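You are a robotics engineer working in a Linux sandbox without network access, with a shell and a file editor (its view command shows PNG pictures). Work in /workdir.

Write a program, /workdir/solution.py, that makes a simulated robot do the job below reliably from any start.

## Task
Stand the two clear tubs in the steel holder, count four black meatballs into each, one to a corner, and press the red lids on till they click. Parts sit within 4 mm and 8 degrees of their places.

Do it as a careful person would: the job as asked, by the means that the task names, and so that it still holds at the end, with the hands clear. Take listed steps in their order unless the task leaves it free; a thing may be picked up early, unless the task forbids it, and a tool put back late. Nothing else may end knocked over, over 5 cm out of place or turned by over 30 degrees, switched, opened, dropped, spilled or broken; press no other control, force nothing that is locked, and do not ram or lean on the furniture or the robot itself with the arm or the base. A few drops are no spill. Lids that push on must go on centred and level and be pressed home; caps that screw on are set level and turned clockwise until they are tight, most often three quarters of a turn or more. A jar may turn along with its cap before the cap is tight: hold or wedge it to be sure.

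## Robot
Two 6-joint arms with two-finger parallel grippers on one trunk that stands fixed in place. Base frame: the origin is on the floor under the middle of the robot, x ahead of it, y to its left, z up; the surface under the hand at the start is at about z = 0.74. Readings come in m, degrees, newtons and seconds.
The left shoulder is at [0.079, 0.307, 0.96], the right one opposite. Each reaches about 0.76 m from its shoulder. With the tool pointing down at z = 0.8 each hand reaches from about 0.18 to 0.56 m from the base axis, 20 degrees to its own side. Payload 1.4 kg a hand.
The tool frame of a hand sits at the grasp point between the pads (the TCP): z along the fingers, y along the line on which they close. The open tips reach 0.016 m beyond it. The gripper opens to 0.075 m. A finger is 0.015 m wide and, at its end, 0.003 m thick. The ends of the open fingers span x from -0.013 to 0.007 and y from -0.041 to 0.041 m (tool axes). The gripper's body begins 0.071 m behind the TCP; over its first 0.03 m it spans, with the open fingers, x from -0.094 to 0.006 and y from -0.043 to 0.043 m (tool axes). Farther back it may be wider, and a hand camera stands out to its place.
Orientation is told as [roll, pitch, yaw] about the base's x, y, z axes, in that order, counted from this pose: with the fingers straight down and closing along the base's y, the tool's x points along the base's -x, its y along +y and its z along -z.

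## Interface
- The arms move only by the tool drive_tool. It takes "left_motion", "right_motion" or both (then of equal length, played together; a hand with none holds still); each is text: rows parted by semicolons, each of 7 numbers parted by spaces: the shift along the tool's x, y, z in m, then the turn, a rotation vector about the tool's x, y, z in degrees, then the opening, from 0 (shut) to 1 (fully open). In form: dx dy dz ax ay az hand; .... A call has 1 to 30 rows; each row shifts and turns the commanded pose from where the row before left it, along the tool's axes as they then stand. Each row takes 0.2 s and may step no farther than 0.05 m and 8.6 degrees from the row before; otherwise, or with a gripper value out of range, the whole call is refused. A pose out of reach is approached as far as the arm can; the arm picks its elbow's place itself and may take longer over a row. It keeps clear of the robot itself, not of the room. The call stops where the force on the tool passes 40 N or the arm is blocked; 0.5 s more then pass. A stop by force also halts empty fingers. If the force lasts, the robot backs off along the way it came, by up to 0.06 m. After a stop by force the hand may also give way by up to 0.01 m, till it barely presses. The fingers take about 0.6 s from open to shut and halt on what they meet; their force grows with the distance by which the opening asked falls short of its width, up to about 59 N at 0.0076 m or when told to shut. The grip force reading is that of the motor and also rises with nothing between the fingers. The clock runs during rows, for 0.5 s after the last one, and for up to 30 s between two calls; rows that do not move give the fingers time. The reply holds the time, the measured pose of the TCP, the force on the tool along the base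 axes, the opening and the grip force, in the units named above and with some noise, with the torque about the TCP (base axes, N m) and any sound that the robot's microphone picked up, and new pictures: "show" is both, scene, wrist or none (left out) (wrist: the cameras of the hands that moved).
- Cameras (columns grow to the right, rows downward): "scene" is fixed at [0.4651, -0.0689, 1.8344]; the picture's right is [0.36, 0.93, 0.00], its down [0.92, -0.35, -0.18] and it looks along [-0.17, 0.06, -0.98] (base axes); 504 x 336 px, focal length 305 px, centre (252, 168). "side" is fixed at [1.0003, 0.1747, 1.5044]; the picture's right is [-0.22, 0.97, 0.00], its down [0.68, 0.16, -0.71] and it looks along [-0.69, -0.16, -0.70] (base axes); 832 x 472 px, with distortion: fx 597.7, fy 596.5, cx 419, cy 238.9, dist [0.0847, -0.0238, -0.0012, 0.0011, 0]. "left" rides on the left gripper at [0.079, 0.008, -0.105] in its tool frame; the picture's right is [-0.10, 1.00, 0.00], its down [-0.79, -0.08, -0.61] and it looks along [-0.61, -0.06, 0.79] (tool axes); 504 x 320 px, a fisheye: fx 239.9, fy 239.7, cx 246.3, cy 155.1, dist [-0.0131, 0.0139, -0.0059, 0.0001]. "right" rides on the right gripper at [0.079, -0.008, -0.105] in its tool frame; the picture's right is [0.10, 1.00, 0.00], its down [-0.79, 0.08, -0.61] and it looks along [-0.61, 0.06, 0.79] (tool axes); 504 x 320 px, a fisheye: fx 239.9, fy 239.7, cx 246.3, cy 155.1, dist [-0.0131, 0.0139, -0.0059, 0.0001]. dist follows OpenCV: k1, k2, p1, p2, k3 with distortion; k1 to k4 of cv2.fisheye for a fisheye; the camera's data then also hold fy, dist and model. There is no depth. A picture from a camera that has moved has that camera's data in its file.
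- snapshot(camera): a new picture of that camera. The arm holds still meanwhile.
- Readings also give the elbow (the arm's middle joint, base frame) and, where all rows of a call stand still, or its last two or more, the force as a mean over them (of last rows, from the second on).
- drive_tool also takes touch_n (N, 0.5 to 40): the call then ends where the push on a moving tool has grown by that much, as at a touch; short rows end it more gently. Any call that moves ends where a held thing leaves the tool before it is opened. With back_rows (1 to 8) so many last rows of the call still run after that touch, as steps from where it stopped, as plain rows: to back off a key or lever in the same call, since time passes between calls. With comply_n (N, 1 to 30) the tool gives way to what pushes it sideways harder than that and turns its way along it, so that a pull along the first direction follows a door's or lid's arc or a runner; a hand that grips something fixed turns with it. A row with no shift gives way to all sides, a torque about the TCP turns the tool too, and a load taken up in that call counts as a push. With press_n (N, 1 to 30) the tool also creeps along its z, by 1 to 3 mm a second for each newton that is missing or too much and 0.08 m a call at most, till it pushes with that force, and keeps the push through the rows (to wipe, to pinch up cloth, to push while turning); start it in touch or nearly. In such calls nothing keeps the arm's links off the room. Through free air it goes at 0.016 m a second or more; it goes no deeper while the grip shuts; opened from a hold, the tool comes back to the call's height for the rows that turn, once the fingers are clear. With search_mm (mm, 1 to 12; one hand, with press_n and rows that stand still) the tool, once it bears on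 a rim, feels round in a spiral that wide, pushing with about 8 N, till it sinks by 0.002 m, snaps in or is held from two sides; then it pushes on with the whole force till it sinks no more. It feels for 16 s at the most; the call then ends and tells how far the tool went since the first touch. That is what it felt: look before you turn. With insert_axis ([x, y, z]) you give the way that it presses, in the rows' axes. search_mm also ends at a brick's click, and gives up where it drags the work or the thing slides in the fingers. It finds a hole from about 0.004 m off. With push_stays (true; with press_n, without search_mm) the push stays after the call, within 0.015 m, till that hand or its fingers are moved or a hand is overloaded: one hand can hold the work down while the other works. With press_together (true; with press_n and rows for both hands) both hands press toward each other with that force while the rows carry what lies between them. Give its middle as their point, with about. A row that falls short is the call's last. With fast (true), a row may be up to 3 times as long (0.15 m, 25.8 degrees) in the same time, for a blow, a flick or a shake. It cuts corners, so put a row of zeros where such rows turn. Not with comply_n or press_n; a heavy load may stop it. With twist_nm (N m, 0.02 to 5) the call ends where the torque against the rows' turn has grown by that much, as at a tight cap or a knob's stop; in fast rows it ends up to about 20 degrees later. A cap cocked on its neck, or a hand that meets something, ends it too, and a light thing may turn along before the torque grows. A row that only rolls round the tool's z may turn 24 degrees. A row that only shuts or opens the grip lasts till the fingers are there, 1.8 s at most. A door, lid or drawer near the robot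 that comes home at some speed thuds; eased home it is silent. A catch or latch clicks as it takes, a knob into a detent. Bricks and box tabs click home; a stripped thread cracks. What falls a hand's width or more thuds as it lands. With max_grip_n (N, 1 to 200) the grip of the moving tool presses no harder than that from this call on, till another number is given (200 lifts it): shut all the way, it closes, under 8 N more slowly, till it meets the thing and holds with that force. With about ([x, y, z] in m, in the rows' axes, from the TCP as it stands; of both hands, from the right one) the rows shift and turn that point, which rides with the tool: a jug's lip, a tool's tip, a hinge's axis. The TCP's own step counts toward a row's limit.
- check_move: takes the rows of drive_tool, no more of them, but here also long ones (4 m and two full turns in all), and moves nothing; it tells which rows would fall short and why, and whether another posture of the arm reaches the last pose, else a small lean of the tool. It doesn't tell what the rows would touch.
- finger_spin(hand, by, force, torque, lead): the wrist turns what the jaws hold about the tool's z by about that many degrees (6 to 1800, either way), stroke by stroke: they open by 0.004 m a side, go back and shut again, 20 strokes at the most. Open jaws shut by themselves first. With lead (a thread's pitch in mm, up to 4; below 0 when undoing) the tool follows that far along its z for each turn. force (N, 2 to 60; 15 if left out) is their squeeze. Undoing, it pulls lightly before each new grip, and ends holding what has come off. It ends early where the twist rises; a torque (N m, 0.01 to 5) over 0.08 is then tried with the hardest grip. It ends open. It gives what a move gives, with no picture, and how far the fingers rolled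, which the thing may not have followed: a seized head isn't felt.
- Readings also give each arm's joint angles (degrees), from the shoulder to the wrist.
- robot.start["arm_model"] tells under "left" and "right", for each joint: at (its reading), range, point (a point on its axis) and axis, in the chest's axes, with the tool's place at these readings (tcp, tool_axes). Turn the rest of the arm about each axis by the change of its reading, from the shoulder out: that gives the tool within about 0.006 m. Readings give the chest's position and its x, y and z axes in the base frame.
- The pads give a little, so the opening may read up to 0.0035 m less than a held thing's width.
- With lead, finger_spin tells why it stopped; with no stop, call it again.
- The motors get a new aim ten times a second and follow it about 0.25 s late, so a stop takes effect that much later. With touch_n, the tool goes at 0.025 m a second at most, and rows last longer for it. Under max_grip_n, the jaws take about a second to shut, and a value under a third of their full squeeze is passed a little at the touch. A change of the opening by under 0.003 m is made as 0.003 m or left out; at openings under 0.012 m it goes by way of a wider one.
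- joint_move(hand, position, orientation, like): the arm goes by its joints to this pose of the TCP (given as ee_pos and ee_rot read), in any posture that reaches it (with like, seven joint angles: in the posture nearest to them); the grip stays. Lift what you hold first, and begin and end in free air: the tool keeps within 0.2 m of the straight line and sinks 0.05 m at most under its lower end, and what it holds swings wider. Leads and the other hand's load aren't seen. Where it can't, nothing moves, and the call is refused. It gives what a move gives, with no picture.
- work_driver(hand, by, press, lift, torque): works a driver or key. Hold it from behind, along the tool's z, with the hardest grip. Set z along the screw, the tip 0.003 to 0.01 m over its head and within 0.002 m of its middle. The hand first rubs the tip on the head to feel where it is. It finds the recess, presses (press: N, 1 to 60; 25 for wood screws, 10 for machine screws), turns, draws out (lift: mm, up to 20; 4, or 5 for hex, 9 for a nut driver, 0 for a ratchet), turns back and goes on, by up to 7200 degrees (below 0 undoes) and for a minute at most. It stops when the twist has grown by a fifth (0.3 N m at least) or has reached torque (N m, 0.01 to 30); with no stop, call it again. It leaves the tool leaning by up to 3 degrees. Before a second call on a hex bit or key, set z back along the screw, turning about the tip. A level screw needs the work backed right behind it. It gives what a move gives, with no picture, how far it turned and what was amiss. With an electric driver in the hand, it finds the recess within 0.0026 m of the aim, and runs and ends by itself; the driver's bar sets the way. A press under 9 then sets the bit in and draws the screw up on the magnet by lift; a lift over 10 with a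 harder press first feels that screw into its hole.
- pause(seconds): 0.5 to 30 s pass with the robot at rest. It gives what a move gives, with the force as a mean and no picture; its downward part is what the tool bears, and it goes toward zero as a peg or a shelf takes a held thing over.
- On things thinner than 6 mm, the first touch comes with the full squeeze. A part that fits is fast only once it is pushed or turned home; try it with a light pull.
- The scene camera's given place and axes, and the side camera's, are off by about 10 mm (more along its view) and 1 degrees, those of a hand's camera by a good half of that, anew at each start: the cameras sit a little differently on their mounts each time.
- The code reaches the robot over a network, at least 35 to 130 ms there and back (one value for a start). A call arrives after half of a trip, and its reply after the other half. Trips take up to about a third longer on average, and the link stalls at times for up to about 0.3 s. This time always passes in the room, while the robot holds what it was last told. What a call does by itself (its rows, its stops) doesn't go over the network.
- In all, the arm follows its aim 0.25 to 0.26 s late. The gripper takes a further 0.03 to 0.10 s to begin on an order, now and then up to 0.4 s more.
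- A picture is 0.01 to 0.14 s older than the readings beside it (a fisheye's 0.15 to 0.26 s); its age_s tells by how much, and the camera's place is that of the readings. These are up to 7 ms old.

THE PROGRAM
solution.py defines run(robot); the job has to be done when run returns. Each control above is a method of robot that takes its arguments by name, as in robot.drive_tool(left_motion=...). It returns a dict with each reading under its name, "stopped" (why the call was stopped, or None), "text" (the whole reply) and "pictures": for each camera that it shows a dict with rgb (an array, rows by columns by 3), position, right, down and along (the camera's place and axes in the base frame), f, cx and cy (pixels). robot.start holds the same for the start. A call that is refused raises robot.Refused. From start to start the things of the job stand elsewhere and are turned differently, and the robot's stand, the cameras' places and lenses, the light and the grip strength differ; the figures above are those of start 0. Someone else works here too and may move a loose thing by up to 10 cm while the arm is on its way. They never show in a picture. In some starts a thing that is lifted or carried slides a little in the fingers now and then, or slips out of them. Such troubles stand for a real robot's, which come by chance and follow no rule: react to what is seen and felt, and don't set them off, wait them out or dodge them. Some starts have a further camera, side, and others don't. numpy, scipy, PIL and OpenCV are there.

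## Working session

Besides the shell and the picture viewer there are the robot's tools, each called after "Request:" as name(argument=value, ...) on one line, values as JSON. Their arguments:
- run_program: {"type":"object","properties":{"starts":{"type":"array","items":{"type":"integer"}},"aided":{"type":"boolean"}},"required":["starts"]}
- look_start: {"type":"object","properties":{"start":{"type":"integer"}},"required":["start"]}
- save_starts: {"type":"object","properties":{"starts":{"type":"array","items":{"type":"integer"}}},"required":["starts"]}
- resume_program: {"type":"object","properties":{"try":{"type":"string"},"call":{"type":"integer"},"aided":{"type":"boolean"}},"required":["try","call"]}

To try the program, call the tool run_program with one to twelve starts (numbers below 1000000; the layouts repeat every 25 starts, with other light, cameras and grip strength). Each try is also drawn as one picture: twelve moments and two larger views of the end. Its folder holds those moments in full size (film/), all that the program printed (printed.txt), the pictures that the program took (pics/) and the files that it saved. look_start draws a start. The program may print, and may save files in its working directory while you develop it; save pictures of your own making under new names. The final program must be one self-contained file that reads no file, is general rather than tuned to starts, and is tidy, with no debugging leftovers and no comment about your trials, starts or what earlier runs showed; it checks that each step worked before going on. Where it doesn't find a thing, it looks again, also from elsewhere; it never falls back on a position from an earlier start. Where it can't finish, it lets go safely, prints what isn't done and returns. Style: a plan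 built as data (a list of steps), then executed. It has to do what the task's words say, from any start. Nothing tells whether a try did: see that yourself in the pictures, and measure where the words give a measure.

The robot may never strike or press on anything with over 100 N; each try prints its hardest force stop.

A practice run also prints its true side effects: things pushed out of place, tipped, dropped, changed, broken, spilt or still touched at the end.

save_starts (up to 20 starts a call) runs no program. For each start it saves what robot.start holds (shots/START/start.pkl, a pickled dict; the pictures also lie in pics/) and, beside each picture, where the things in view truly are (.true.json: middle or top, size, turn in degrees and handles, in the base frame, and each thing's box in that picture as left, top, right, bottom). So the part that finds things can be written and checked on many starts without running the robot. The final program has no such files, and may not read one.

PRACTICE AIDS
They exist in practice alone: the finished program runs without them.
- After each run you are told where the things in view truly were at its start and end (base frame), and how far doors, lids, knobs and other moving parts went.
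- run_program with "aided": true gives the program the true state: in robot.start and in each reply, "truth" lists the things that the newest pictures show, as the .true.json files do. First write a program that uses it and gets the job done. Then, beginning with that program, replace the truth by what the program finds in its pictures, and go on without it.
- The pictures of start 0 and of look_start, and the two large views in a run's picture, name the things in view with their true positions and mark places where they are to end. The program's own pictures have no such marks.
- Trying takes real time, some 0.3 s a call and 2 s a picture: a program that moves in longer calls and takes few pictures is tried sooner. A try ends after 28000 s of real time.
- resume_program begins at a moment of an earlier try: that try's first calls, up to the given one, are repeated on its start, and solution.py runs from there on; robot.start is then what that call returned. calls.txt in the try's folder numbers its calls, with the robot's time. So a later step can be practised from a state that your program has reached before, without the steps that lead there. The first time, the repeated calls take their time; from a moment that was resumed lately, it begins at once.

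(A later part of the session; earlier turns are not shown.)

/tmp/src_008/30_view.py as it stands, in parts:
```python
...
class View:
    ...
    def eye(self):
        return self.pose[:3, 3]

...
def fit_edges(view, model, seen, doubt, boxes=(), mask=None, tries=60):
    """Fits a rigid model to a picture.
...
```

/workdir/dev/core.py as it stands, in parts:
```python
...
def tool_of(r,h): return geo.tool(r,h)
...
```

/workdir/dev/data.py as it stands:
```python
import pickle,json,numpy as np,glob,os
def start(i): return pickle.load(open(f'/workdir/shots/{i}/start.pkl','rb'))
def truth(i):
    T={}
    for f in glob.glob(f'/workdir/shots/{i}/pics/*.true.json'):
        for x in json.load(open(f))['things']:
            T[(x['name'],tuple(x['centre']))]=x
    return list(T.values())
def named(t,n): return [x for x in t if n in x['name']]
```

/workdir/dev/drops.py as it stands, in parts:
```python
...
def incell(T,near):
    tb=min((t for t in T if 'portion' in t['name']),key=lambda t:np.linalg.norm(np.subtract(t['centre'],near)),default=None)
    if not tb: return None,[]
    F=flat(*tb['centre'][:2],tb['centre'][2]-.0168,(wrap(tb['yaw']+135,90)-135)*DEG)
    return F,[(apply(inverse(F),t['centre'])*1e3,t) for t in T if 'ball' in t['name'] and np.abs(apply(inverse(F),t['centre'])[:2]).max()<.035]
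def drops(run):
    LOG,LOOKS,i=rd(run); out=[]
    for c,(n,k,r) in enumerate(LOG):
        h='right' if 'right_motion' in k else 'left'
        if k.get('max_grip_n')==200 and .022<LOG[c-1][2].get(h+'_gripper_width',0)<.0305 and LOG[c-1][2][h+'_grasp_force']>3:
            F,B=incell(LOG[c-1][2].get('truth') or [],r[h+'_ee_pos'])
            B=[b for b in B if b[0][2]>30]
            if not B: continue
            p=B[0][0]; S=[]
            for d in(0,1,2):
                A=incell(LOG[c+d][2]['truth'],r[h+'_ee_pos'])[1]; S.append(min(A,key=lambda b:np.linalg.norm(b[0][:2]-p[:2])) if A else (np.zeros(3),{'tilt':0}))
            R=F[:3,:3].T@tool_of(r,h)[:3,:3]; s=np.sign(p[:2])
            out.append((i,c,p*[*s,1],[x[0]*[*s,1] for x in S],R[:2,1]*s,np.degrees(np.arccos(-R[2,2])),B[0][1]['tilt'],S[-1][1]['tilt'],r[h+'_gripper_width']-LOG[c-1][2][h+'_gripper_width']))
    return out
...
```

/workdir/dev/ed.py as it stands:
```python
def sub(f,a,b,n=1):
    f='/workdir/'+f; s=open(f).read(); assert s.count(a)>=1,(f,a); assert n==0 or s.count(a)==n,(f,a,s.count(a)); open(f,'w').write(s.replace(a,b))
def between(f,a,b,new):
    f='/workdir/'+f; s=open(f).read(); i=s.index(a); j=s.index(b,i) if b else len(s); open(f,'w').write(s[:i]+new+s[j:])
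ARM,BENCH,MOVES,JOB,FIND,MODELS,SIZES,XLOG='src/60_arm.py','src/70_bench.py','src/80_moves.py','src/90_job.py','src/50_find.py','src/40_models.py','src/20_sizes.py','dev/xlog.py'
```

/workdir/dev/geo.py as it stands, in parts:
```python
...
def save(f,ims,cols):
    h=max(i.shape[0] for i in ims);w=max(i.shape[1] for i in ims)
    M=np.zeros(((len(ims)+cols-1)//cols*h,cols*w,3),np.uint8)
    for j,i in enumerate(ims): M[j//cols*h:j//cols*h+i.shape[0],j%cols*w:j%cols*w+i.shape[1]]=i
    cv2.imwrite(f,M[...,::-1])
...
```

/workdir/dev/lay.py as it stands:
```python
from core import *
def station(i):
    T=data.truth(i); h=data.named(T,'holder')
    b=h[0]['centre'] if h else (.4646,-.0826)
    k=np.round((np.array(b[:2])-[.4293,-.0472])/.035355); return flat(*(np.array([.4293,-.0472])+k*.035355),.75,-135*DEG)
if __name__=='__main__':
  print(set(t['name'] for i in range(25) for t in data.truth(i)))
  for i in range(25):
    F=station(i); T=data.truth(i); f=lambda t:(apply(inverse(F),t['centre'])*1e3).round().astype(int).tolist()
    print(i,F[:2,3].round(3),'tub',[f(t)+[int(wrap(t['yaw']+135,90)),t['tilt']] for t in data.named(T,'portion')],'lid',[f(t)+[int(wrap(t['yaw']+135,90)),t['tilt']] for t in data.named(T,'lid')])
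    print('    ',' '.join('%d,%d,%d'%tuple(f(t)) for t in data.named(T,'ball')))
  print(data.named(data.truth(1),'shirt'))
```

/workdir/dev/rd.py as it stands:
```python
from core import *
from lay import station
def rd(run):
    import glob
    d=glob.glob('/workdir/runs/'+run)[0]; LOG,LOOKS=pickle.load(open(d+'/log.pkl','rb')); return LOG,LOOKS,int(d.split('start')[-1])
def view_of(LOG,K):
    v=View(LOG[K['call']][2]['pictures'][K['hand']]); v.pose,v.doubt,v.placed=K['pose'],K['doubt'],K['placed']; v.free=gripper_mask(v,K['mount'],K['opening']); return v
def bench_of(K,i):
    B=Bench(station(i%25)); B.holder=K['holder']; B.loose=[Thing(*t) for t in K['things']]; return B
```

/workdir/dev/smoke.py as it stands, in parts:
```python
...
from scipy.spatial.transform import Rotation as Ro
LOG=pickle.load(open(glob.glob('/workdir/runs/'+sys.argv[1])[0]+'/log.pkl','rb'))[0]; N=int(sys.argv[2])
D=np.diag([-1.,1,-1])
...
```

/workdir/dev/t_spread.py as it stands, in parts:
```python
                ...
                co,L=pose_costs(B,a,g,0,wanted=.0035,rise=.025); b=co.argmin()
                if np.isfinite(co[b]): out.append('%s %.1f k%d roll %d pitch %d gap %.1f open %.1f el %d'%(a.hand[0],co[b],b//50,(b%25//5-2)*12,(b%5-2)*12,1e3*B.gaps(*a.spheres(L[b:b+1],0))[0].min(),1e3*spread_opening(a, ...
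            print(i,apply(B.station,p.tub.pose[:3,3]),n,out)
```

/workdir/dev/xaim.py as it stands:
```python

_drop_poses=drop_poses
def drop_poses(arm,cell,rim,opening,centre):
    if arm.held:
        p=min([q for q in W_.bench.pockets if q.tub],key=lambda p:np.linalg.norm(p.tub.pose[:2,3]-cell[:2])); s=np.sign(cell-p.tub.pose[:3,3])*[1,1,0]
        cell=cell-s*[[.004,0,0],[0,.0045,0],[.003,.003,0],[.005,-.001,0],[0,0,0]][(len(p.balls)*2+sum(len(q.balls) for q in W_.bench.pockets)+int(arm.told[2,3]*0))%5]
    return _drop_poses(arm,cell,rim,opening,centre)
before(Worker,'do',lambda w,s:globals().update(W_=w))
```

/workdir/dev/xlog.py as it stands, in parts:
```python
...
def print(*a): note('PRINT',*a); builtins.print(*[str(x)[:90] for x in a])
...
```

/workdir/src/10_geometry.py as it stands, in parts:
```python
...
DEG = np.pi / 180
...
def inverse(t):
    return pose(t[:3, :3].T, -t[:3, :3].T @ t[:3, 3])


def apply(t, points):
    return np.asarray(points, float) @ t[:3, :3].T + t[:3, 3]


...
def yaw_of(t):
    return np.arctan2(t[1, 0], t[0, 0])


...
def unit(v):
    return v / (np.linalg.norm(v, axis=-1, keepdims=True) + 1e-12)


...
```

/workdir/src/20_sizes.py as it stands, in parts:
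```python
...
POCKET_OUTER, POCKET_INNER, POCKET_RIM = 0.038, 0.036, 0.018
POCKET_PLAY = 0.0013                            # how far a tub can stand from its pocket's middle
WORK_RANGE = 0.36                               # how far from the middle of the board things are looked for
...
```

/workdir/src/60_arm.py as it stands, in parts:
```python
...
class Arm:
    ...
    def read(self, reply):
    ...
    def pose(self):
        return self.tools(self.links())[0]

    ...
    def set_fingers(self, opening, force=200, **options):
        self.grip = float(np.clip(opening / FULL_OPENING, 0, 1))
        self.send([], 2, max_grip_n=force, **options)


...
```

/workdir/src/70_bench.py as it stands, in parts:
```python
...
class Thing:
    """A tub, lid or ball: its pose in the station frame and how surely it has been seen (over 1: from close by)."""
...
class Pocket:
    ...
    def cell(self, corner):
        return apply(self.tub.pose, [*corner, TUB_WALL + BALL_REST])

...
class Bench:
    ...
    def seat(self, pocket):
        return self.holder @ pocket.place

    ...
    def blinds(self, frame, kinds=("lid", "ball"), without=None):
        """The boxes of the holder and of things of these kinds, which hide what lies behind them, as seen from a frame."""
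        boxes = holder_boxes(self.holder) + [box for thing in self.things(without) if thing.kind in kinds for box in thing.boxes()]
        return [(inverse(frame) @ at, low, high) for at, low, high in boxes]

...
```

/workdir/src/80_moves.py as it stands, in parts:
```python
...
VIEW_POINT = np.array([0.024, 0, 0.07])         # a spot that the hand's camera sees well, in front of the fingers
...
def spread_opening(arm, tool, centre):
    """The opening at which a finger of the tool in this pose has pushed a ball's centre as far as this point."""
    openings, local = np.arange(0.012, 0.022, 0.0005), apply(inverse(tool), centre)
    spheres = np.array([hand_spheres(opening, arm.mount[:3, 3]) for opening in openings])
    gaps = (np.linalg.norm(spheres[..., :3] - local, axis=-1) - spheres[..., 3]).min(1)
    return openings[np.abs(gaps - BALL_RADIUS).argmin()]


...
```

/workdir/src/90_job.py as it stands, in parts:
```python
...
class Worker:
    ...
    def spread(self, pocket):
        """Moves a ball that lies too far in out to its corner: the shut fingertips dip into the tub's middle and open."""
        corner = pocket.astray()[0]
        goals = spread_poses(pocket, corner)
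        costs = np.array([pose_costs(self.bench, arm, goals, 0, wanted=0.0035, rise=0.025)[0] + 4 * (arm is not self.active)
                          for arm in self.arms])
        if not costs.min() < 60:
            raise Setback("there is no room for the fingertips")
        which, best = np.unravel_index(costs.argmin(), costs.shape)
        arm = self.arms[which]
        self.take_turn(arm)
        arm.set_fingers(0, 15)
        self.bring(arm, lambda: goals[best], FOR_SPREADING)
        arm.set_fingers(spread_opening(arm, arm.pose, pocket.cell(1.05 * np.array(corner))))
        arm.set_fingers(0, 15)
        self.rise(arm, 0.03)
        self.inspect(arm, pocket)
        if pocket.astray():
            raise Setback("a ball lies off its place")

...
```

```bash
cd /workdir/runs; for s in 333 335 320; do echo "#### $s"; grep -h "=====\|PRINT\|inspect\|grasp .* lean [345]" 016_start$s/notes.txt | sed 's/err \[[^]]*\] yaw 0.0 tilt 0.0\/0//' | cut -c1-200; done
```

```text
#### 333
[0] ===== find the things cpu 1
[8] ===== stand tub 1 in the holder cpu 18
[31] inspect  [] []
[31] ===== stand tub 2 in the holder cpu 33
[51] PRINT stand tub 2 in the holder: the tub caught on the holder
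[70] inspect err [ 1.1 -1.3 -0.6] yaw -1.0 tilt 0.0/0 [] []
[70] ===== put ball 1 into tub 1 cpu 47
[83] inspect  [[-20.6, 10.9]] [[-20, 10, 16]]
[83] ===== put ball 2 into tub 1 cpu 56
[125] inspect  [[-20.3, 11.0], [11.5, -14.5]] [[13, -14, 15], [-20, 10, 16]]
[125] ===== see that 2 balls sit in the corners of tub 1 cpu 70
[137] inspect  [[-18.9, 15.7], [16.1, -18.7]] [[17, -20, 15], [-18, 15, 16]]
[137] ===== put ball 3 into tub 1 cpu 73
[161] inspect  [[-18.8, 16.0], [16.2, -18.2], [-15.4, -19.5]] [[-15, -19, 16], [17, -20, 15], [-18, 15, 16]]
[161] ===== put ball 4 into tub 1 cpu 83
[177] inspect  [[-18.6, 15.5], [16.0, -18.6], [-15.0, -19.6], [11.2, 9.2]] [[-15, -19, 16], [17, -20, 15], [12, 9, 15], [-18, 15, 16]]
[177] ===== see that 4 balls sit in the corners of tub 1 cpu 94
[187] inspect  [[-19.6, 16.7], [15.6, -13.6], [-17.7, -17.4], [16.8, 17.3]] [[-16, -18, 16], [16, -13, 15], [16, 17, 15], [-18, 16, 16]]
[187] ===== put ball 1 into tub 2 cpu 97
[199] inspect err [ 1.1 -1.3 -0.6] yaw -1.0 tilt 0.0/0 [[-14.7, 14.6]] [[-16, 15, 15]]
[199] ===== put ball 2 into tub 2 cpu 107
[214] inspect err [ 1.1 -1.3 -0.6] yaw -1.0 tilt 0.0/0 [[-15.5, 14.8], [12.7, -14.8]] [[-16, 15, 15], [12, -15, 15]]
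[214] ===== see that 2 balls sit in the corners of tub 2 cpu 116
[223] inspect  [[-20.0, 18.7], [13.8, -16.7]] [[-20, 18, 15], [14, -17, 15]]
[223] ===== put ball 3 into tub 2 cpu 118
[223] grasp right ball [-87, 154, 14] cost 9.5 open 43 lean 41 yaw -120
[225] grasp right ball [-87, 155, 14] cost 8.4 open 43 lean 41 yaw -120
[250] inspect  [[-19.3, 18.9], [15.9, -16.2], [-13.2, -14.9]] [[-20, 18, 15], [-13, -15, 15], [16, -17, 15]]
[250] ===== put ball 4 into tub 2 cpu 132
[250] grasp right ball [-176, 32, 3] cost 19.5 open 37 lean 46 yaw -135
[251] grasp right ball [-175, 29, 3] cost 17.5 open 43 lean 46 yaw -135
[279] inspect  [[-19.3, 18.6], [16.9, -17.0], [-12.8, -14.8], [12.6, 16.1]] [[12, 15, 13], [-20, 18, 15], [-13, -15, 15], [16, -17, 15]]
[279] ===== see that 4 balls sit in the corners of tub 2 cpu 145
[286] inspect  [[-14.8, 19.6], [17.1, -11.2], [-17.1, -12.6], [17.6, 20.3]] [[17, 20, 14], [-15, 19, 15], [-18, -13, 15], [17, -11, 15]]
[286] PRINT see that 4 balls sit in the corners of tub 2: a ball lies off its place
[295] inspect  [[-16.0, 19.5], [18.1, -15.2], [-17.7, -12.5], [17.5, 20.0]] [[17, 20, 14], [-15, 20, 15], [-18, -13, 15], [18, -16, 15]]
[295] PRINT see that 4 balls sit in the corners of tub 2: a ball lies off its place
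[303] inspect  [[-18.5, 16.8], [14.3, -16.5], [-19.2, -16.2], [16.6, 18.1]] [[16, 18, 14], [-20, 17, 15], [-21, -16, 15], [14, -16, 15]]
[303] ===== press the lid onto tub 1 cpu 151
[323] ===== press the lid onto tub 2 cpu 157
#### 335
[0] ===== find the things cpu 1
[8] ===== stand tub 1 in the holder cpu 16
[31] inspect  [] []
[31] ===== stand tub 2 in the holder cpu 30
[49] inspect  [] []
[49] ===== put ball 1 into tub 1 cpu 39
[61] inspect err [ 1.3  1.3 -0.6] yaw -1.0 tilt 0.0/0 [[-19.6, 14.4]] [[-18, 14, 16]]
[61] ===== put ball 2 into tub 1 cpu 52
[75] inspect err [ 1.3  1.3 -0.6] yaw -1.0 tilt 0.0/0 [[-20.1, 14.2], [11.6, -16.3]] [[12, -18, 15], [-18, 14, 16]]
[75] ===== see that 2 balls sit in the corners of tub 1 cpu 59
[84] inspect err [ 0.6  2.  -0.6] yaw 1.0 tilt 0.0/0 [[-18.6, 16.1], [14.8, -20.1]] [[15, -20, 15], [-18, 16, 16]]
[84] ===== put ball 3 into tub 1 cpu 61
[96] inspect err [ 0.6  2.  -0.6] yaw 1.0 tilt 0.0/0 [[-13.6, 16.8], [15.6, -20.5], [-16.2, -20.0]] [[16, -21, 15], [-12, 16, 15], [-17, -20, 15]]
[96] ===== put ball 4 into tub 1 cpu 70
[109] inspect err [ 0.6  2.  -0.6] yaw 1.0 tilt 0.0/0 [[-13.4, 16.3], [15.0, -20.5], [-17.3, -20.3], [16.4, 9.3]] [[16, -21, 15], [-12, 16, 15], [-17, -20, 15], [17, 10, 15]]
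[109] ===== see that 4 balls sit in the corners of tub 1 cpu 79
[116] inspect  [[-14.1, 17.4], [17.2, -15.6], [-15.2, -18.4], [18.6, 13.2]] [[18, -16, 15], [-13, 17, 15], [-16, -19, 15], [18, 14, 15]]
[116] PRINT see that 4 balls sit in the corners of tub 1: a ball lies off its place
[124] inspect  [[-17.2, 16.0], [15.5, -15.5], [-16.8, -19.7], [18.4, 15.5]] [[16, -17, 15], [-17, 16, 15], [-18, -19, 15], [18, 15, 15]]
[124] ===== put ball 1 into tub 2 cpu 84
[137] inspect  [[-15.5, 16.6]] [[-16, 16, 15]]
[137] ===== put ball 2 into tub 2 cpu 93
[137] grasp right ball [-89, 158, 14] cost 10.7 open 37 lean 41 yaw -120
[138] grasp right ball [-89, 158, 14] cost 10.5 open 37 lean 41 yaw -120
[170] inspect  [[-14.9, 16.1], [18.9, -11.4]] [[-16, 16, 15], [18, -12, 16]]
[170] ===== see that 2 balls sit in the corners of tub 2 cpu 107
[177] inspect err [-1.5  1.3 -0.6] yaw -2.0 tilt 0.0/0 [[-17.1, 14.9], [20.9, -14.9]] [[-17, 14, 15], [20, -15, 16]]
[177] ===== put ball 3 into tub 2 cpu 110
[177] grasp left ball [-128, 56, 13] cost 16.1 open 43 lean 50 yaw 180
[183] grasp left ball [-128, 56, 13] cost 12.6 open 43 lean 46 yaw 180
[185] grasp left ball [-130, 56, 13] cost 11.3 open 43 lean 46 yaw -165
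[211] inspect err [-1.5  1.3 -0.6] yaw -2.0 tilt 0.0/0 [[-17.0, 14.7], [20.7, -14.8], [-12.1, -14.1]] [[-12, -15, 15], [-17, 14, 15], [20, -15, 16]]
[211] ===== put ball 4 into tub 2 cpu 134
[211] grasp right ball [-69, 220, 3] cost 31.1 open 37 lean 46 yaw -150
[212] grasp right ball [-68, 221, 3] cost 20.2 open 37 lean 46 yaw -135
[239] inspect err [-1.5  1.3 -0.6] yaw -2.0 tilt 0.0/0 [[-16.9, 14.8], [20.5, -14.8], [-12.1, -14.3], [16.3, 15.5]] [[-12, -15, 15], [-17, 14, 15], [16, 16, 15], [20, -15, 16]]
[239] ===== see that 4 balls sit in the corners of tub 2 cpu 145
[247] inspect err [-1.5  2.7 -0.6] yaw -1.0 tilt 0.0/0 [[-15.4, 13.8], [21.0, -14.1], [-15.2, -19.5], [18.4, 15.6]] [[-16, -20, 15], [-16, 14, 15], [18, 16, 15], [20, -14, 15]]
[247] ===== press the lid onto tub 1 cpu 148
[264] ===== press the lid onto tub 2 cpu 154
#### 320
[0] ===== find the things cpu 0
[8] ===== stand tub 1 in the holder cpu 17
[30] inspect  [] []
[30] ===== stand tub 2 in the holder cpu 31
[47] inspect  [] []
[47] ===== put ball 1 into tub 1 cpu 39
[61] inspect  [[-18.1, 11.1]] [[-18, 11, 15]]
[61] ===== put ball 2 into tub 1 cpu 54
[74] inspect err [-1.5 -0.6 -0.6] yaw -1.0 tilt 0.0/0 [[-17.2, 12.2], [19.4, -15.8]] [[-16, 11, 15], [21, -16, 15]]
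[74] ===== see that 2 balls sit in the corners of tub 1 cpu 61
[87] inspect  [[-16.0, 18.5], [20.7, -16.7]] [[-15, 18, 15], [22, -17, 15]]
[87] ===== put ball 3 into tub 1 cpu 64
[98] inspect  [[-16.1, 18.6], [20.4, -16.6], [-11.3, -10.0]] [[-15, 18, 15], [22, -17, 15], [-11, -10, 16]]
[98] ===== put ball 4 into tub 1 cpu 74
[109] inspect  [[-15.9, 19.0], [20.2, -16.5], [-15.0, -11.0], [16.7, 17.0]] [[18, 17, 15], [-15, 18, 15], [22, -17, 15], [-14, -12, 15]]
[109] ===== see that 4 balls sit in the corners of tub 1 cpu 83
[116] inspect err [-1.5 -0.6 -0.6] yaw 1.0 tilt 0.0/0 [[-15.4, 18.6], [18.3, -16.7], [-17.0, -14.1], [19.3, 18.0]] [[19, 18, 15], [-15, 18, 15], [19, -17, 15], [-17, -15, 16]]
[116] ===== put ball 1 into tub 2 cpu 86
[128] inspect  [[-15.4, 15.0]] [[-16, 15, 15]]
[128] ===== put ball 2 into tub 2 cpu 95
[140] inspect  [[-15.1, 15.2], [12.7, -12.3]] [[-16, 15, 15], [12, -13, 15]]
[140] ===== see that 2 balls sit in the corners of tub 2 cpu 103
[147] inspect  [[-18.5, 18.4], [16.2, -17.5]] [[-19, 18, 15], [16, -18, 15]]
[147] ===== put ball 3 into tub 2 cpu 105
[162] inspect  [[-18.2, 17.4], [16.8, -17.2], [-15.6, -15.4]] [[-16, -16, 13], [-19, 18, 15], [16, -18, 15]]
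[162] ===== put ball 4 into tub 2 cpu 114
[162] grasp right ball [-156, 185, 3] cost 14.0 open 43 lean 46 yaw -120
[164] grasp right ball [-158, 184, 3] cost 13.2 open 43 lean 46 yaw -105
[185] inspect  [[-18.9, 17.8], [16.8, -17.3], [-14.8, -15.0], [11.5, 17.0]] [[-16, -16, 13], [11, 17, 14], [-19, 18, 15], [16, -18, 15]]
[185] ===== see that 4 balls sit in the corners of tub 2 cpu 126
[192] inspect  [[-18.8, 17.7], [16.0, -17.5], [-18.0, -17.2], [14.9, 15.3]] [[-19, -17, 13], [14, 14, 14], [-19, 18, 15], [15, -17, 15]]
[192] ===== press the lid onto tub 1 cpu 128
[209] ===== press the lid onto tub 2 cpu 134
```

```bash
cd /workdir/dev; cat > spreads.py <<'E'
from drops import *
import glob
np.set_printoptions(precision=1,suppress=True,linewidth=220)
for d in sorted(glob.glob('/workdir/runs/'+sys.argv[1])):
    LOG,LOOKS,i=rd(d.split('/')[-1]); S=station(i%25)
    for c,(n,k,r) in enumerate(LOG):
        h='right' if 'right_motion' in k else 'left'
        if k.get('max_grip_n')==200 and LOG[c-1][2].get(h+'_gripper_width',1)<.004 and r[h+'_gripper_width']<.024:
            c0=max(j for j in range(c) if LOG[j][1].get('max_grip_n')==15); K=[K for K in LOOKS if K['call']<c][-1]
            R=S[:3,:3].T@tool_of(r,h)[:3,:3]
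            print(i,c,'open %.1f'%(r[h+'_gripper_width']*1e3),'tool y',R[:,1],'z',R[:,2],'moved',(np.subtract(r[h+'_ee_pos'],LOG[c-1][2][h+'_ee_pos'])*1e3)@S[:3,:3])
            last=None
            for j in range(c0+1,c+4):
                F,B=incell(LOG[j][2].get('truth') or [],r[h+'_ee_pos'])
                if F is None: continue
                B.sort(key=lambda b:(b[0][0]*b[0][1]>0,b[0][0]>0)); t=inverse(S)@F
                s='tub %s %d  '%((t[:2,3]*1e3-[np.sign(t[0,3])*48,8.1]),round(yaw_of(t)/DEG))+'  '.join('%5.1f %5.1f %2.0f/%3d'%(*b[0],b[1]['tilt']) for b in B)
                if s!=last: print('    %+d'%(j-c),s)
                last=s
E
python spreads.py '016*'
```

```text
320 84 open 18.8 tool y [ 0.7 -0.7  0. ] z [ 0. -0. -1.] moved [ 0.1  1.1 -0.2]
    -8 tub [ 0.2 -0.3] 1  -17.5  10.9 15/ 44   18.8 -16.6 15/ 45
    +0 tub [ 0.9 -1. ] 0  -17.7  17.7 15/ 44   19.8 -18.4 15/ 45
    +1 tub [ 0.9 -1. ] 0  -17.7  17.7 15/ 45   19.8 -17.0 15/ 44
320 113 open 16.2 tool y [-0.7 -0.7 -0. ] z [-0.1  0.1 -1. ] moved [1.7 0.3 0.3]
    -2 tub [ 0.9 -1. ] 0  -17.7  17.7 15/ 45   19.8 -17.0 15/ 44  -16.3 -12.0 15/  7   15.6  17.0 15/  0
    +0 tub [ 0.2 -0.3] -1  -17.3  16.7 15/ 45   18.0 -17.4 15/ 44  -18.1 -15.9 15/ 10   17.4  18.0 15/  2
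    +1 tub [ 0.2 -0.3] -1  -17.3  16.7 15/ 45   18.0 -17.4 15/ 44  -18.1 -15.9 16/  9   17.4  18.0 15/  0
320 144 open 15.9 tool y [ 0.7 -0.7 -0.2] z [-0.1  0.1 -1. ] moved [-1.1  1.   0.5]
    -2 tub [ 1.1 -1. ] 0  -15.6  15.6 15/  0   12.7 -12.7 15/111
    +0 tub [ 0.4 -0.3] 0  -17.7  17.7 15/  0   17.0 -18.4 15/111
320 189 open 16.9 tool y [-0.7 -0.7 -0. ] z [ 0. -0. -1.] moved [-0.3  0.4  0.1]
    -2 tub [ 0.4 -0.3] 0  -17.7  17.7 15/  0   17.0 -18.4 15/111  -14.8 -16.3 13/162   12.0  16.3 14/ 58
    +0 tub [-0.3 -1. ] 0  -17.7  17.7 15/  0   17.0 -17.0 15/111  -17.0 -17.0 14/159   17.7  16.3 15/ 46
    +1 tub [-0.3 -1. ] 0  -17.0  18.4 15/  0   17.0 -17.0 15/111  -17.0 -17.0 13/161   15.6  14.1 14/ 58
333 134 open 15.6 tool y [ 0.7 -0.7 -0.2] z [-0.2  0.1 -1. ] moved [0.7 0.1 0.3]
    -7 tub [-0.7 -0.3] 0  -17.7  12.0 16/ 34   14.8 -12.0 15/  0
    +0 tub [ 1.4 -1. ] 0  -17.7  17.7 16/ 38   17.0 -17.0 15/  2
    +1 tub [ 1.4 -1. ] 0  -17.7  17.7 16/ 37   17.0 -17.0 15/  2
333 184 open 16.9 tool y [-0.6 -0.7  0.4] z [-0.4 -0.2 -0.9] moved [-1.1 -0.4  0.6]
    -5 tub [ 1.4 -1. ] 0  -17.7  17.7 16/ 36   17.0 -17.0 15/  0  -14.8 -16.3 16/ 27   12.0  12.0 15/ 49
    -4 tub [ 1.4 -1. ] 0  -17.7  17.7 16/ 36   17.0 -17.0 15/  0  -14.8 -16.3 16/ 27   12.7  12.7 15/ 51
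    -2 tub [ 1.4 -1. ] 0  -17.7  17.7 16/ 35   17.0 -17.0 15/  0  -14.8 -16.3 16/ 27   12.7  12.7 15/ 51
    -1 tub [ 1.4 -1. ] 0  -17.7  17.7 16/ 35   17.0 -17.0 15/  0  -14.8 -16.3 16/ 27   12.7  12.7 14/ 52
    +0 tub [0.7 1.1] 0  -17.7  16.3 16/ 36   17.0 -12.7 15/  0  -16.3 -16.3 16/ 28   16.3  17.7 15/ 64
    +1 tub [0.7 1.1] 0  -17.7  16.3 16/ 36   17.0 -12.7 15/  0  -15.6 -17.0 16/ 28   16.3  17.7 15/ 64
333 220 open 15.6 tool y [-0.7  0.7  0. ] z [-0.  0. -1.] moved [-0.8  1.6 -0.1]
    -4 tub [0.2 0.4] 1  -14.6  13.7 15/  0   13.1 -16.5 15/  0
    -3 tub [0.2 0.4] 1  -14.6  13.7 15/  0   13.8 -17.2 15/  0
    +0 tub [-0.6 -0.3] 0  -17.7  17.7 15/  1   16.3 -17.7 15/  3
    +1 tub [-0.6 -0.3] 0  -17.7  17.7 15/  0   16.3 -17.7 15/  3
333 283 open 16.9 tool y [-0.7 -0.7  0. ] z [-0. -0. -1.] moved [-0.2  0.9 -0.1]
    -2 tub [-0.6 -0.3] 0  -17.7  17.7 15/  0   17.7 -17.7 15/  0  -11.3 -15.6 15/  0   13.4  14.8 13/162
    +0 tub [ 1.6 -1. ] 0  -17.0  15.6 15/  0   16.3 -12.0 15/  0  -19.1 -16.3 15/  0   17.7  17.7 14/153
    +1 tub [0.9 1.1] 0  -14.1  17.0 15/  0   17.7 -13.4 15/  0  -17.7 -14.8 15/  0   17.7  17.7 14/149
333 292 open 15.2 tool y [-0.7  0.7 -0. ] z [-0. -0. -1.] moved [-0.5 -0.5  0.2]
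    -4 tub [0.9 1.1] 0  -14.1  17.0 15/  0   17.7 -13.4 15/  0  -17.7 -14.8 15/  0   17.7  17.7 14/149
    +0 tub [0.9 1.1] 0  -14.8  17.7 15/  0   18.4 -18.4 15/  1  -17.7 -14.8 15/  0   17.7  17.7 14/150
    +1 tub [0.9 1.1] 0  -14.8  17.7 15/  0   18.4 -18.4 15/  0  -17.7 -14.8 15/  0   17.7  17.7 14/150
333 300 open 15.6 tool y [-0.7 -0.7  0. ] z [ 0. -0. -1.] moved [-0.3  0.   0.1]
    -3 tub [0.9 1.1] 0  -14.8  17.7 15/  0   18.4 -18.4 15/  0  -17.7 -14.8 15/  0   17.7  17.7 14/150
    +0 tub [-0.6 -0.3] 0  -17.7  16.3 15/  0   15.6 -17.0 15/  0  -19.1 -16.3 15/  0   17.7  17.7 14/151
335 81 open 17.3 tool y [-0.7  0.7 -0. ] z [-0.1 -0.2 -1. ] moved [-0.6 -0.1  0.7]
    -4 tub [-0.   0.4] 1  -16.7  15.9 16/ 25   13.1 -16.5 15/ 44
    +0 tub [ 0.7 -0.3] -2  -17.6  17.8 17/ 23   17.6 -17.8 15/ 42
    +1 tub [ 0.7 -0.3] -1  -17.3  18.1 16/ 23   15.9 -18.1 15/ 44
335 113 open 16.0 tool y [-0.7 -0.7  0.2] z [-0.3 -0.  -1. ] moved [-1.8 -0.8  0.7]
    -2 tub [ 0.7 -0.3] -1  -11.6  18.2 15/  1   16.6 -18.8 15/ 44  -16.0 -18.0 15/ 52   17.5  12.3 15/ 48
    +0 tub [0.7 1.1] 0  -12.0  17.7 15/  0   18.4 -15.6 14/ 44  -17.7 -19.1 15/ 59   18.4  14.1 15/ 48
    +1 tub [0.7 1.1] 0  -12.0  17.7 15/  0   18.4 -15.6 15/ 44  -15.6 -18.4 15/ 52   18.4  14.1 15/ 48
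335 121 open 16.0 tool y [-0.7 -0.7  0. ] z [-0.3  0.3 -0.9] moved [-1.5  0.1  0.3]
    -3 tub [0.7 1.1] 0  -12.0  17.7 15/  0   18.4 -15.6 15/ 44  -15.6 -18.4 15/ 52   18.4  14.1 15/ 48
    -2 tub [0.7 1.1] 0  -12.0  17.7 15/  0   18.4 -15.6 14/ 44  -15.6 -18.4 14/ 52   18.4  14.1 15/ 48
    -1 tub [0.7 1.1] 0  -12.7  18.4 15/  0   18.4 -15.6 14/ 44  -15.6 -18.4 14/ 52   18.4  14.1 15/ 48
    +0 tub [0.7 1.1] -1  -13.7  17.4 15/  0   16.5 -16.0 15/ 45  -16.6 -18.7 15/ 53   18.1  15.9 15/ 48
    +1 tub [0.7 1.1] 0  -16.3  16.3 15/  0   16.3 -16.3 15/ 45  -17.0 -18.4 15/ 52   18.4  15.6 15/ 48
335 174 open 17.3 tool y [-0.7  0.7 -0.1] z [ 0.  -0.1 -1. ] moved [-0.8 -2.2  0.7]
    -2 tub [-0.6  1.1] 0  -16.3  16.3 15/  0   17.0 -11.3 16/ 30
    +0 tub [0.2 0.4] 2  -18.5  16.9 15/  3   18.6 -15.5 16/ 32
    +1 tub [0.2 0.4] 2  -17.8  16.2 15/  0   17.9 -14.8 16/ 33
335 244 open 16.7 tool y [-0.7 -0.7  0. ] z [-0.1  0.1 -1. ] moved [-0.1 -0.1  0.1]
    -3 tub [0.2 0.4] 2  -17.8  16.2 15/  0   17.9 -14.8 16/ 35  -13.9 -13.0 15/  2   15.5  17.1 15/ 52
    +0 tub [ 0.2 -1. ] 1  -18.1  15.9 15/  0   18.2 -11.6 15/ 48  -18.0 -17.4 15/  0   17.3  18.1 15/ 56
    +1 tub [ 0.2 -1. ] 1  -17.4  16.6 15/  0   18.2 -11.6 15/ 48  -17.3 -16.7 15/  0   17.3  18.1 15/ 55
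```

```bash
cd /workdir/dev; cat > t_tubpos.py <<'E'
from rd import *
import glob
np.set_printoptions(precision=1,suppress=True,linewidth=220)
R=[]
for d in sorted(glob.glob('/workdir/runs/015*')+glob.glob('/workdir/runs/016*')):
    LOG,LOOKS,s=rd(d.split('/')[-1]); N=open(d+'/notes.txt').read()
    calls={int(l[1:l.index(']')]) for l in N.split('\n') if '] inspect' in l}
    for K in LOOKS:
        if K['call'] not in calls or not K['placed']: continue
        v=view_of(LOG,K); B=bench_of(K,s); B.loose=[t for t in B.loose if t.kind=='lid']
        at=apply(K['tool'],VIEW_POINT); k=int(at[0]>0); seat=B.seat(B.pockets[k])
        T=[t for t in K['truth'] if 'portion' in t[0] and np.linalg.norm(t[1][:2]-seat[:2,3])<.01]
        if not T: continue
        balls=[Thing('ball',pose(None,t[1]),2) for t in K['truth'] if 'ball' in t[0] and np.linalg.norm(t[1][:2]-seat[:2,3])<.04]
        B.loose+=balls
        f=fit_edges(v,tub_edges,inverse(v.pose)@seat,spread(.0015,.0002,.1,1),B.blinds(seat),tries=30); p=v.pose@f.pose
        tub=K['tubs'][k]
        R.append([s,K['call'],k,len(balls),f.support,*(T[0][1][:2]-seat[:2,3])*1e3,*(p[:2,3]-seat[:2,3])*1e3,*((tub[:2,3]-seat[:2,3])*1e3 if tub is not None else (np.nan,np.nan)),*(np.linalg.norm(v.eye[:2]-seat[:2,3])*1e3*unit(v.eye[:2]-seat[:2,3]))])
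R=np.array(R); np.save('/tmp/tubpos.npy',R)
for nb in range(5):
    X=R[R[:,3]==nb]; print(nb,len(X),'sup %.2f'%X[:,4].mean(),'true',X[:,5:7].mean(0),X[:,5:7].std(0),'fit-true',(X[:,7:9]-X[:,5:7]).mean(0),(X[:,7:9]-X[:,5:7]).std(0),'nest-true',np.nanmean(X[:,9:11]-X[:,5:7],0),np.nanstd(X[:,9:11]-X[:,5:7],0))
e=R[:,7:9]-R[:,5:7]; e-=e.mean(0); u=unit(R[:,11:13]); print('along eye',(e*u).sum(1).mean(),(e*u).sum(1).std(),'across',np.cross(e,u).std())
E
OMP_NUM_THREADS=1 python t_tubpos.py 2>&1 | grep -v Warn
```

```text
  X=R[R[:,3]==nb]; print(nb,len(X),'sup %.2f'%X[:,4].mean(),'true',X[:,5:7].mean(0),X[:,5:7].std(0),'fit-true',(X[:,7:9]-X[:,5:7]).mean(0),(X[:,7:9]-X[:,5:7]).std(0),'nest-true',np.nanmean(X[:,9:11]-X[:,5:7],0),np.nanstd(X[:,9:11]-X[:,5:7],0))
  var = nanvar(a, axis=axis, dtype=dtype, out=out, ddof=ddof,
  e=R[:,7:9]-R[:,5:7]; e-=e.mean(0); u=unit(R[:,11:13]); print('along eye',(e*u).sum(1).mean(),(e*u).sum(1).std(),'across',np.cross(e,u).std())
0 18 sup 0.61 true [0.4 0. ] [0.9 0.9] fit-true [-0.5  0.2] [1.  0.6] nest-true [nan nan] [nan nan]
1 18 sup 0.62 true [ 0.2 -0.1] [0.9 0.8] fit-true [-0.2  0.2] [0.8 0.9] nest-true [0.  0.4] [0.8 0.8]
2 24 sup 0.58 true [ 0.3 -0.2] [0.8 0.8] fit-true [-0.1 -0. ] [0.9 1.2] nest-true [0.  0.5] [1.  0.9]
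3 18 sup 0.58 true [ 0.4 -0.2] [0.9 0.8] fit-true [-0.4  0.3] [0.8 1.2] nest-true [-0.1  0.5] [0.9 0.9]
4 27 sup 0.58 true [ 0.4 -0.2] [0.8 0.9] fit-true [-0.1 -0.1] [1.3 1.8] nest-true [0.  0.3] [1.  1.1]
along eye 0.26771890444826246 1.3058931236746492 across 0.936900806429386
```

```bash
cd /workdir/dev; cat > /tmp/e4.py <<'E'
from ed import *
sub(JOB,'''        arm.set_fingers(spread_opening(arm, arm.pose, pocket.cell(1.05 * np.array(corner))))
        arm.set_fingers(0, 15)
''','''        widest = spread_opening(arm, arm.pose, pocket.cell(0.98 * np.array(corner)))
        for opening in (widest - 0.0066, widest - 0.0033, widest, 0):
            arm.set_fingers(opening, 15)
        pocket.tub.pose = self.bench.seat(pocket)
''')
sub(MOVES,'np.arange(0.012, 0.022, 0.0005)','np.arange(0.0105, 0.019, 0.0005)')
sub(SIZES,'POCKET_PLAY = 0.0013                            # how far a tub can stand from its pocket\'s middle','POCKET_PLAY = 0.0009                            # how far off its middle a tub stands when drawn into a corner')
E
PYTHONPATH=. python /tmp/e4.py; cd ..; dev/mk dev/xlog.py dev/xaim.py; python - <<'E'
import re
s=open('/workdir/dev/spreads.py').read()
s=s.replace("if k.get('max_grip_n')==200 and LOG[c-1][2].get(h+'_gripper_width',1)<.004 and r[h+'_gripper_width']<.024:","if k.get('max_grip_n') in(15,200) and LOG[c-1][2].get(h+'_gripper_width',1)<.003 and .003<r[h+'_gripper_width']<.024:").replace("range(c0+1,c+4)","range(c0+1,c+6)").replace("'open %.1f'%(r[h+'_gripper_width']*1e3)","'open',[round(LOG[c+j][2][h+'_gripper_width']*1e3,1) for j in range(3)]")
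open('/workdir/dev/spreads.py','w').write(s)
E
python - <<'E'
import sys; sys.path.insert(0,'/workdir/dev')
import data
print([i for i in range(25) if 'side' not in data.start(i)['pictures']])
E
```

```text
undefined W_ drop_poses
[]
```

Request:
run_program(starts=[307,313,321], aided=true)

```text
start 307: the program ran to its end; ended at 728 s after 273 calls; force stops 0; side effects: none; picture: runs/017_start307/film.png
truly, at the start (base frame, m): portion tub middle [0.367, 0.102, 0.767], turned 59.0 degrees; boiled meatball middle [0.49, -0.005, 0.763], turned 49.0 degrees; boiled meatball middle [0.44, -0.176, 0.764], turned 72.0 degrees; boiled meatball middle [0.401, -0.261, 0.763], turned -118.0 degrees; boiled meatball middle [0.356, -0.307, 0.763], turned -78.0 degrees; portion tub middle [0.251, -0.011, 0.767], turned -99.0 degrees; boiled meatball middle [0.636, -0.142, 0.753], turned 94.0 degrees; boiled meatball middle [0.528, -0.166, 0.764], turned 78.0 degrees; boiled meatball middle [0.439, -0.295, 0.763], turned 117.0 degrees; boiled meatball middle [0.458, -0.237, 0.764], turned -33.0 degrees; tub lid middle [0.221, -0.139, 0.762], turned -135.0 degrees; tub lid middle [0.276, -0.244, 0.762], turned -26.0 degrees; grey work board middle [0.371, -0.117, 0.753], turned -135.0 degrees; tub holder middle [0.394, -0.083, 0.759], turned -135.0 degrees; red t-shirt middle [0.597, 0.112, 0.784], its own corners (two of the hem, then the upper outer ends) [[0.536, 0.04, 0.743], [0.591, 0.133, 0.742], [0.631, -0.036, 0.752], [0.506, 0.106, 0.741]], the middle of its top edge [0.698, 0.168, 0.745], 12% lying open
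truly, at the end (base frame, m): portion tub middle [0.367, -0.122, 0.775], turned 45.0 degrees; boiled meatball middle [0.365, -0.099, 0.773], turned 53.0 degrees; boiled meatball middle [0.392, -0.122, 0.773], turned 96.0 degrees; boiled meatball middle [0.436, -0.077, 0.773], turned -83.0 degrees; boiled meatball middle [0.435, -0.029, 0.773], turned -39.0 degrees; portion tub middle [0.435, -0.055, 0.775], turned -135.0 degrees; boiled meatball middle [0.37, -0.147, 0.773], turned 83.0 degrees; boiled meatball middle [0.411, -0.055, 0.773], turned 100.0 degrees; boiled meatball middle [0.343, -0.122, 0.773], turned 146.0 degrees; boiled meatball middle [0.459, -0.054, 0.774], turned 2.0 degrees; tub lid middle [0.435, -0.055, 0.798], turned 136.0 degrees; tub lid middle [0.367, -0.122, 0.798], turned -44.0 degrees
see that 4 balls sit in the corners of tub 1: a ball lies off its place
see that 4 balls sit in the corners of tub 1: a ball lies off its place

start 313: the program ran to its end; ended at 1252 s after 410 calls; force stops 0; side effects: none; picture: runs/017_start313/film.png
truly, at the start (base frame, m): portion tub middle [0.491, 0.117, 0.767], turned -135.0 degrees; boiled meatball middle [0.662, -0.119, 0.764], turned -7.0 degrees; boiled meatball middle [0.595, 0.108, 0.763], turned -16.0 degrees; boiled meatball middle [0.484, -0.142, 0.763], turned -46.0 degrees; boiled meatball middle [0.645, 0.109, 0.753], turned -144.0 degrees; portion tub middle [0.427, 0.032, 0.767], turned 32.0 degrees; boiled meatball middle [0.431, -0.104, 0.763], turned -129.0 degrees; boiled meatball middle [0.605, -0.073, 0.764], turned 124.0 degrees; boiled meatball middle [0.574, -0.139, 0.764], turned 1.0 degrees; boiled meatball middle [0.575, 0.172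, 0.752], turned 96.0 degrees; tub lid middle [0.363, -0.069, 0.762], turned -135.0 degrees; tub lid middle [0.521, -0.221, 0.762], turned 1.0 degrees; tub holder middle [0.535, -0.012, 0.759], turned -135.0 degrees; grey work board middle [0.513, -0.046, 0.753], turned -135.0 degrees
truly, at the end (base frame, m): portion tub middle [0.574, 0.014, 0.775], turned -136.0 degrees; boiled meatball middle [0.506, -0.029, 0.773], turned -46.0 degrees; boiled meatball middle [0.528, -0.054, 0.773], turned -51.0 degrees; boiled meatball middle [0.549, 0.013, 0.773], turned -31.0 degrees; boiled meatball middle [0.484, -0.056, 0.773], turned 177.0 degrees; portion tub middle [0.505, -0.053, 0.775], turned 44.0 degrees; boiled meatball middle [0.577, 0.036, 0.773], turned -127.0 degrees; boiled meatball middle [0.505, -0.077, 0.771], turned 69.0 degrees; boiled meatball middle [0.595, 0.012, 0.773], turned -29.0 degrees; boiled meatball middle [0.574, -0.009, 0.772], turned 78.0 degrees; tub lid middle [0.505, -0.053, 0.798], turned -136.0 degrees; tub lid middle [0.574, 0.014, 0.798], turned -46.0 degrees
stand tub 1 in the holder: the tub is not where it was seen
stand tub 1 in the holder: the tub is not where it was seen
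stand tub 1 in the holder: the tub caught on the holder
put ball 4 into tub 1: the ball is not where it was seen
put ball 4 into tub 2: the ball slipped out
put ball 4 into tub 2: the ball slipped out
put ball 4 into tub 2: the ball slipped out
see that 4 balls sit in the corners of tub 2: a ball lies off its place
see that 4 balls sit in the corners of tub 2: a ball lies off its place

start 321: the program ran to its end; ended at 720 s after 259 calls; force stops 0; side effects: none; picture: runs/017_start321/film.png
truly, at the start (base frame, m): portion tub middle [0.416, 0.105, 0.767], turned -143.0 degrees; boiled meatball middle [0.604, -0.101, 0.764], turned -20.0 degrees; boiled meatball middle [0.543, -0.143, 0.764], turned 21.0 degrees; boiled meatball middle [0.425, 0.004, 0.763], turned -121.0 degrees; boiled meatball middle [0.494, -0.205, 0.764], turned -42.0 degrees; portion tub middle [0.343, -0.032, 0.767], turned -135.0 degrees; boiled meatball middle [0.495, 0.091, 0.753], turned -118.0 degrees; boiled meatball middle [0.438, -0.314, 0.763], turned 169.0 degrees; boiled meatball middle [0.692, -0.19, 0.751], turned 52.0 degrees; boiled meatball middle [0.529, -0.237, 0.764], turned -33.0 degrees; tub lid middle [0.292, -0.139, 0.762], turned -135.0 degrees; tub lid middle [0.364, -0.238, 0.762], turned -126.0 degrees; grey work board middle [0.442, -0.117, 0.753], turned -135.0 degrees; tub holder middle [0.465, -0.083, 0.759], turned -135.0 degrees; red t-shirt middle [0.668, 0.113, 0.784], its own corners (two of the hem, then the upper outer ends) [[0.607, 0.04, 0.743], [0.662, 0.133, 0.742], [0.702, -0.035, 0.752], [0.577, 0.106, 0.741]], the middle of its top edge [0.769, 0.168, 0.745], 12% lying open
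truly, at the end (base frame, m): portion tub middle [0.438, -0.122, 0.775], turned -135.0 degrees; boiled meatball middle [0.439, -0.1, 0.773], turned 9.0 degrees; boiled meatball middle [0.462, -0.123, 0.773], turned 8.0 degrees; boiled meatball middle [0.528, -0.056, 0.773], turned -153.0 degrees; boiled meatball middle [0.504, -0.079, 0.773], turned -28.0 degrees; portion tub middle [0.506, -0.054, 0.775], turned -45.0 degrees; boiled meatball middle [0.414, -0.122, 0.773], turned -127.0 degrees; boiled meatball middle [0.507, -0.031, 0.773], turned -168.0 degrees; boiled meatball middle [0.437, -0.147, 0.772], turned 74.0 degrees; boiled meatball middle [0.482, -0.055, 0.773], turned 16.0 degrees; tub lid middle [0.506, -0.054, 0.798], turned 136.0 degrees; tub lid middle [0.438, -0.122, 0.798], turned -134.0 degrees
stand tub 1 in the holder: the tub caught on the holder
```

```bash
cd /workdir; ls; ls src dev runs | head -150; wc -l src/*; cat dev/mk
```

```text
dev
notes.txt
pics
runs
shots
solution.py
src
start0
dev:
arm_err.py
ballf.npy
ballset.py
cache.py
cmdx.py
core.py
creep.py
data.py
drops.py
ed.py
fit0.py
fit_fingers.py
fit_shelf.py
fit_station.py
fit_tub.py
fixed.pkl
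fric.py
geo.py
jt.py
jt2.py
jt3.py
jt4.py
lay.py
lidlog.py
lint.py
mk
p4.py
p5.py
poses.py
rd.py
seatset.py
show.py
smoke.py
spreads.py
state.py
t_ball.py
t_ball2.py
t_ball3.py
t_ball4.py
t_find.py
t_lidhold.py
t_lidhold2.py
t_plan.py
t_seat.py
t_spread.py
t_stock.py
t_tub.py
t_tub2.py
t_tubpos.py
tr.py
tubset.py
v1.py
v2.py
v3.py
v4.py
v5.py
views.pkl
x1.py
x2.py
x3.py
x4.py
x5.py
xaim.py
xhead.py
xlib.py
xlid.py
xlog.py
xresume.py

runs:
003_start6
004_start1
004_start16
004_start7
005_start16
006_start16
006_start7
007_start16
008_start16
010_start101
010_start113
011_start100
012_start102
012_start103
012_start126
012_start138
013_start102
014_start102
014_start103
014_start138
014_start204
014_start205
014_start209
015_start301
015_start306
015_start308
015_start310
015_start312
015_start324
016_start320
016_start333
016_start335
017_start307
017_start313
017_start321

src:
10_geometry.py
20_sizes.py
30_view.py
40_models.py
50_find.py
60_arm.py
70_bench.py
80_moves.py
90_job.py
    98 src/10_geometry.py
    31 src/20_sizes.py
   224 src/30_view.py
   131 src/40_models.py
   274 src/50_find.py
   356 src/60_arm.py
   231 src/70_bench.py
   173 src/80_moves.py
   530 src/90_job.py
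  2048 total
#!/bin/sh
cd /workdir; cat src/[0-9]*.py "$@" > solution.py; python dev/lint.py; python -c "import solution"
```

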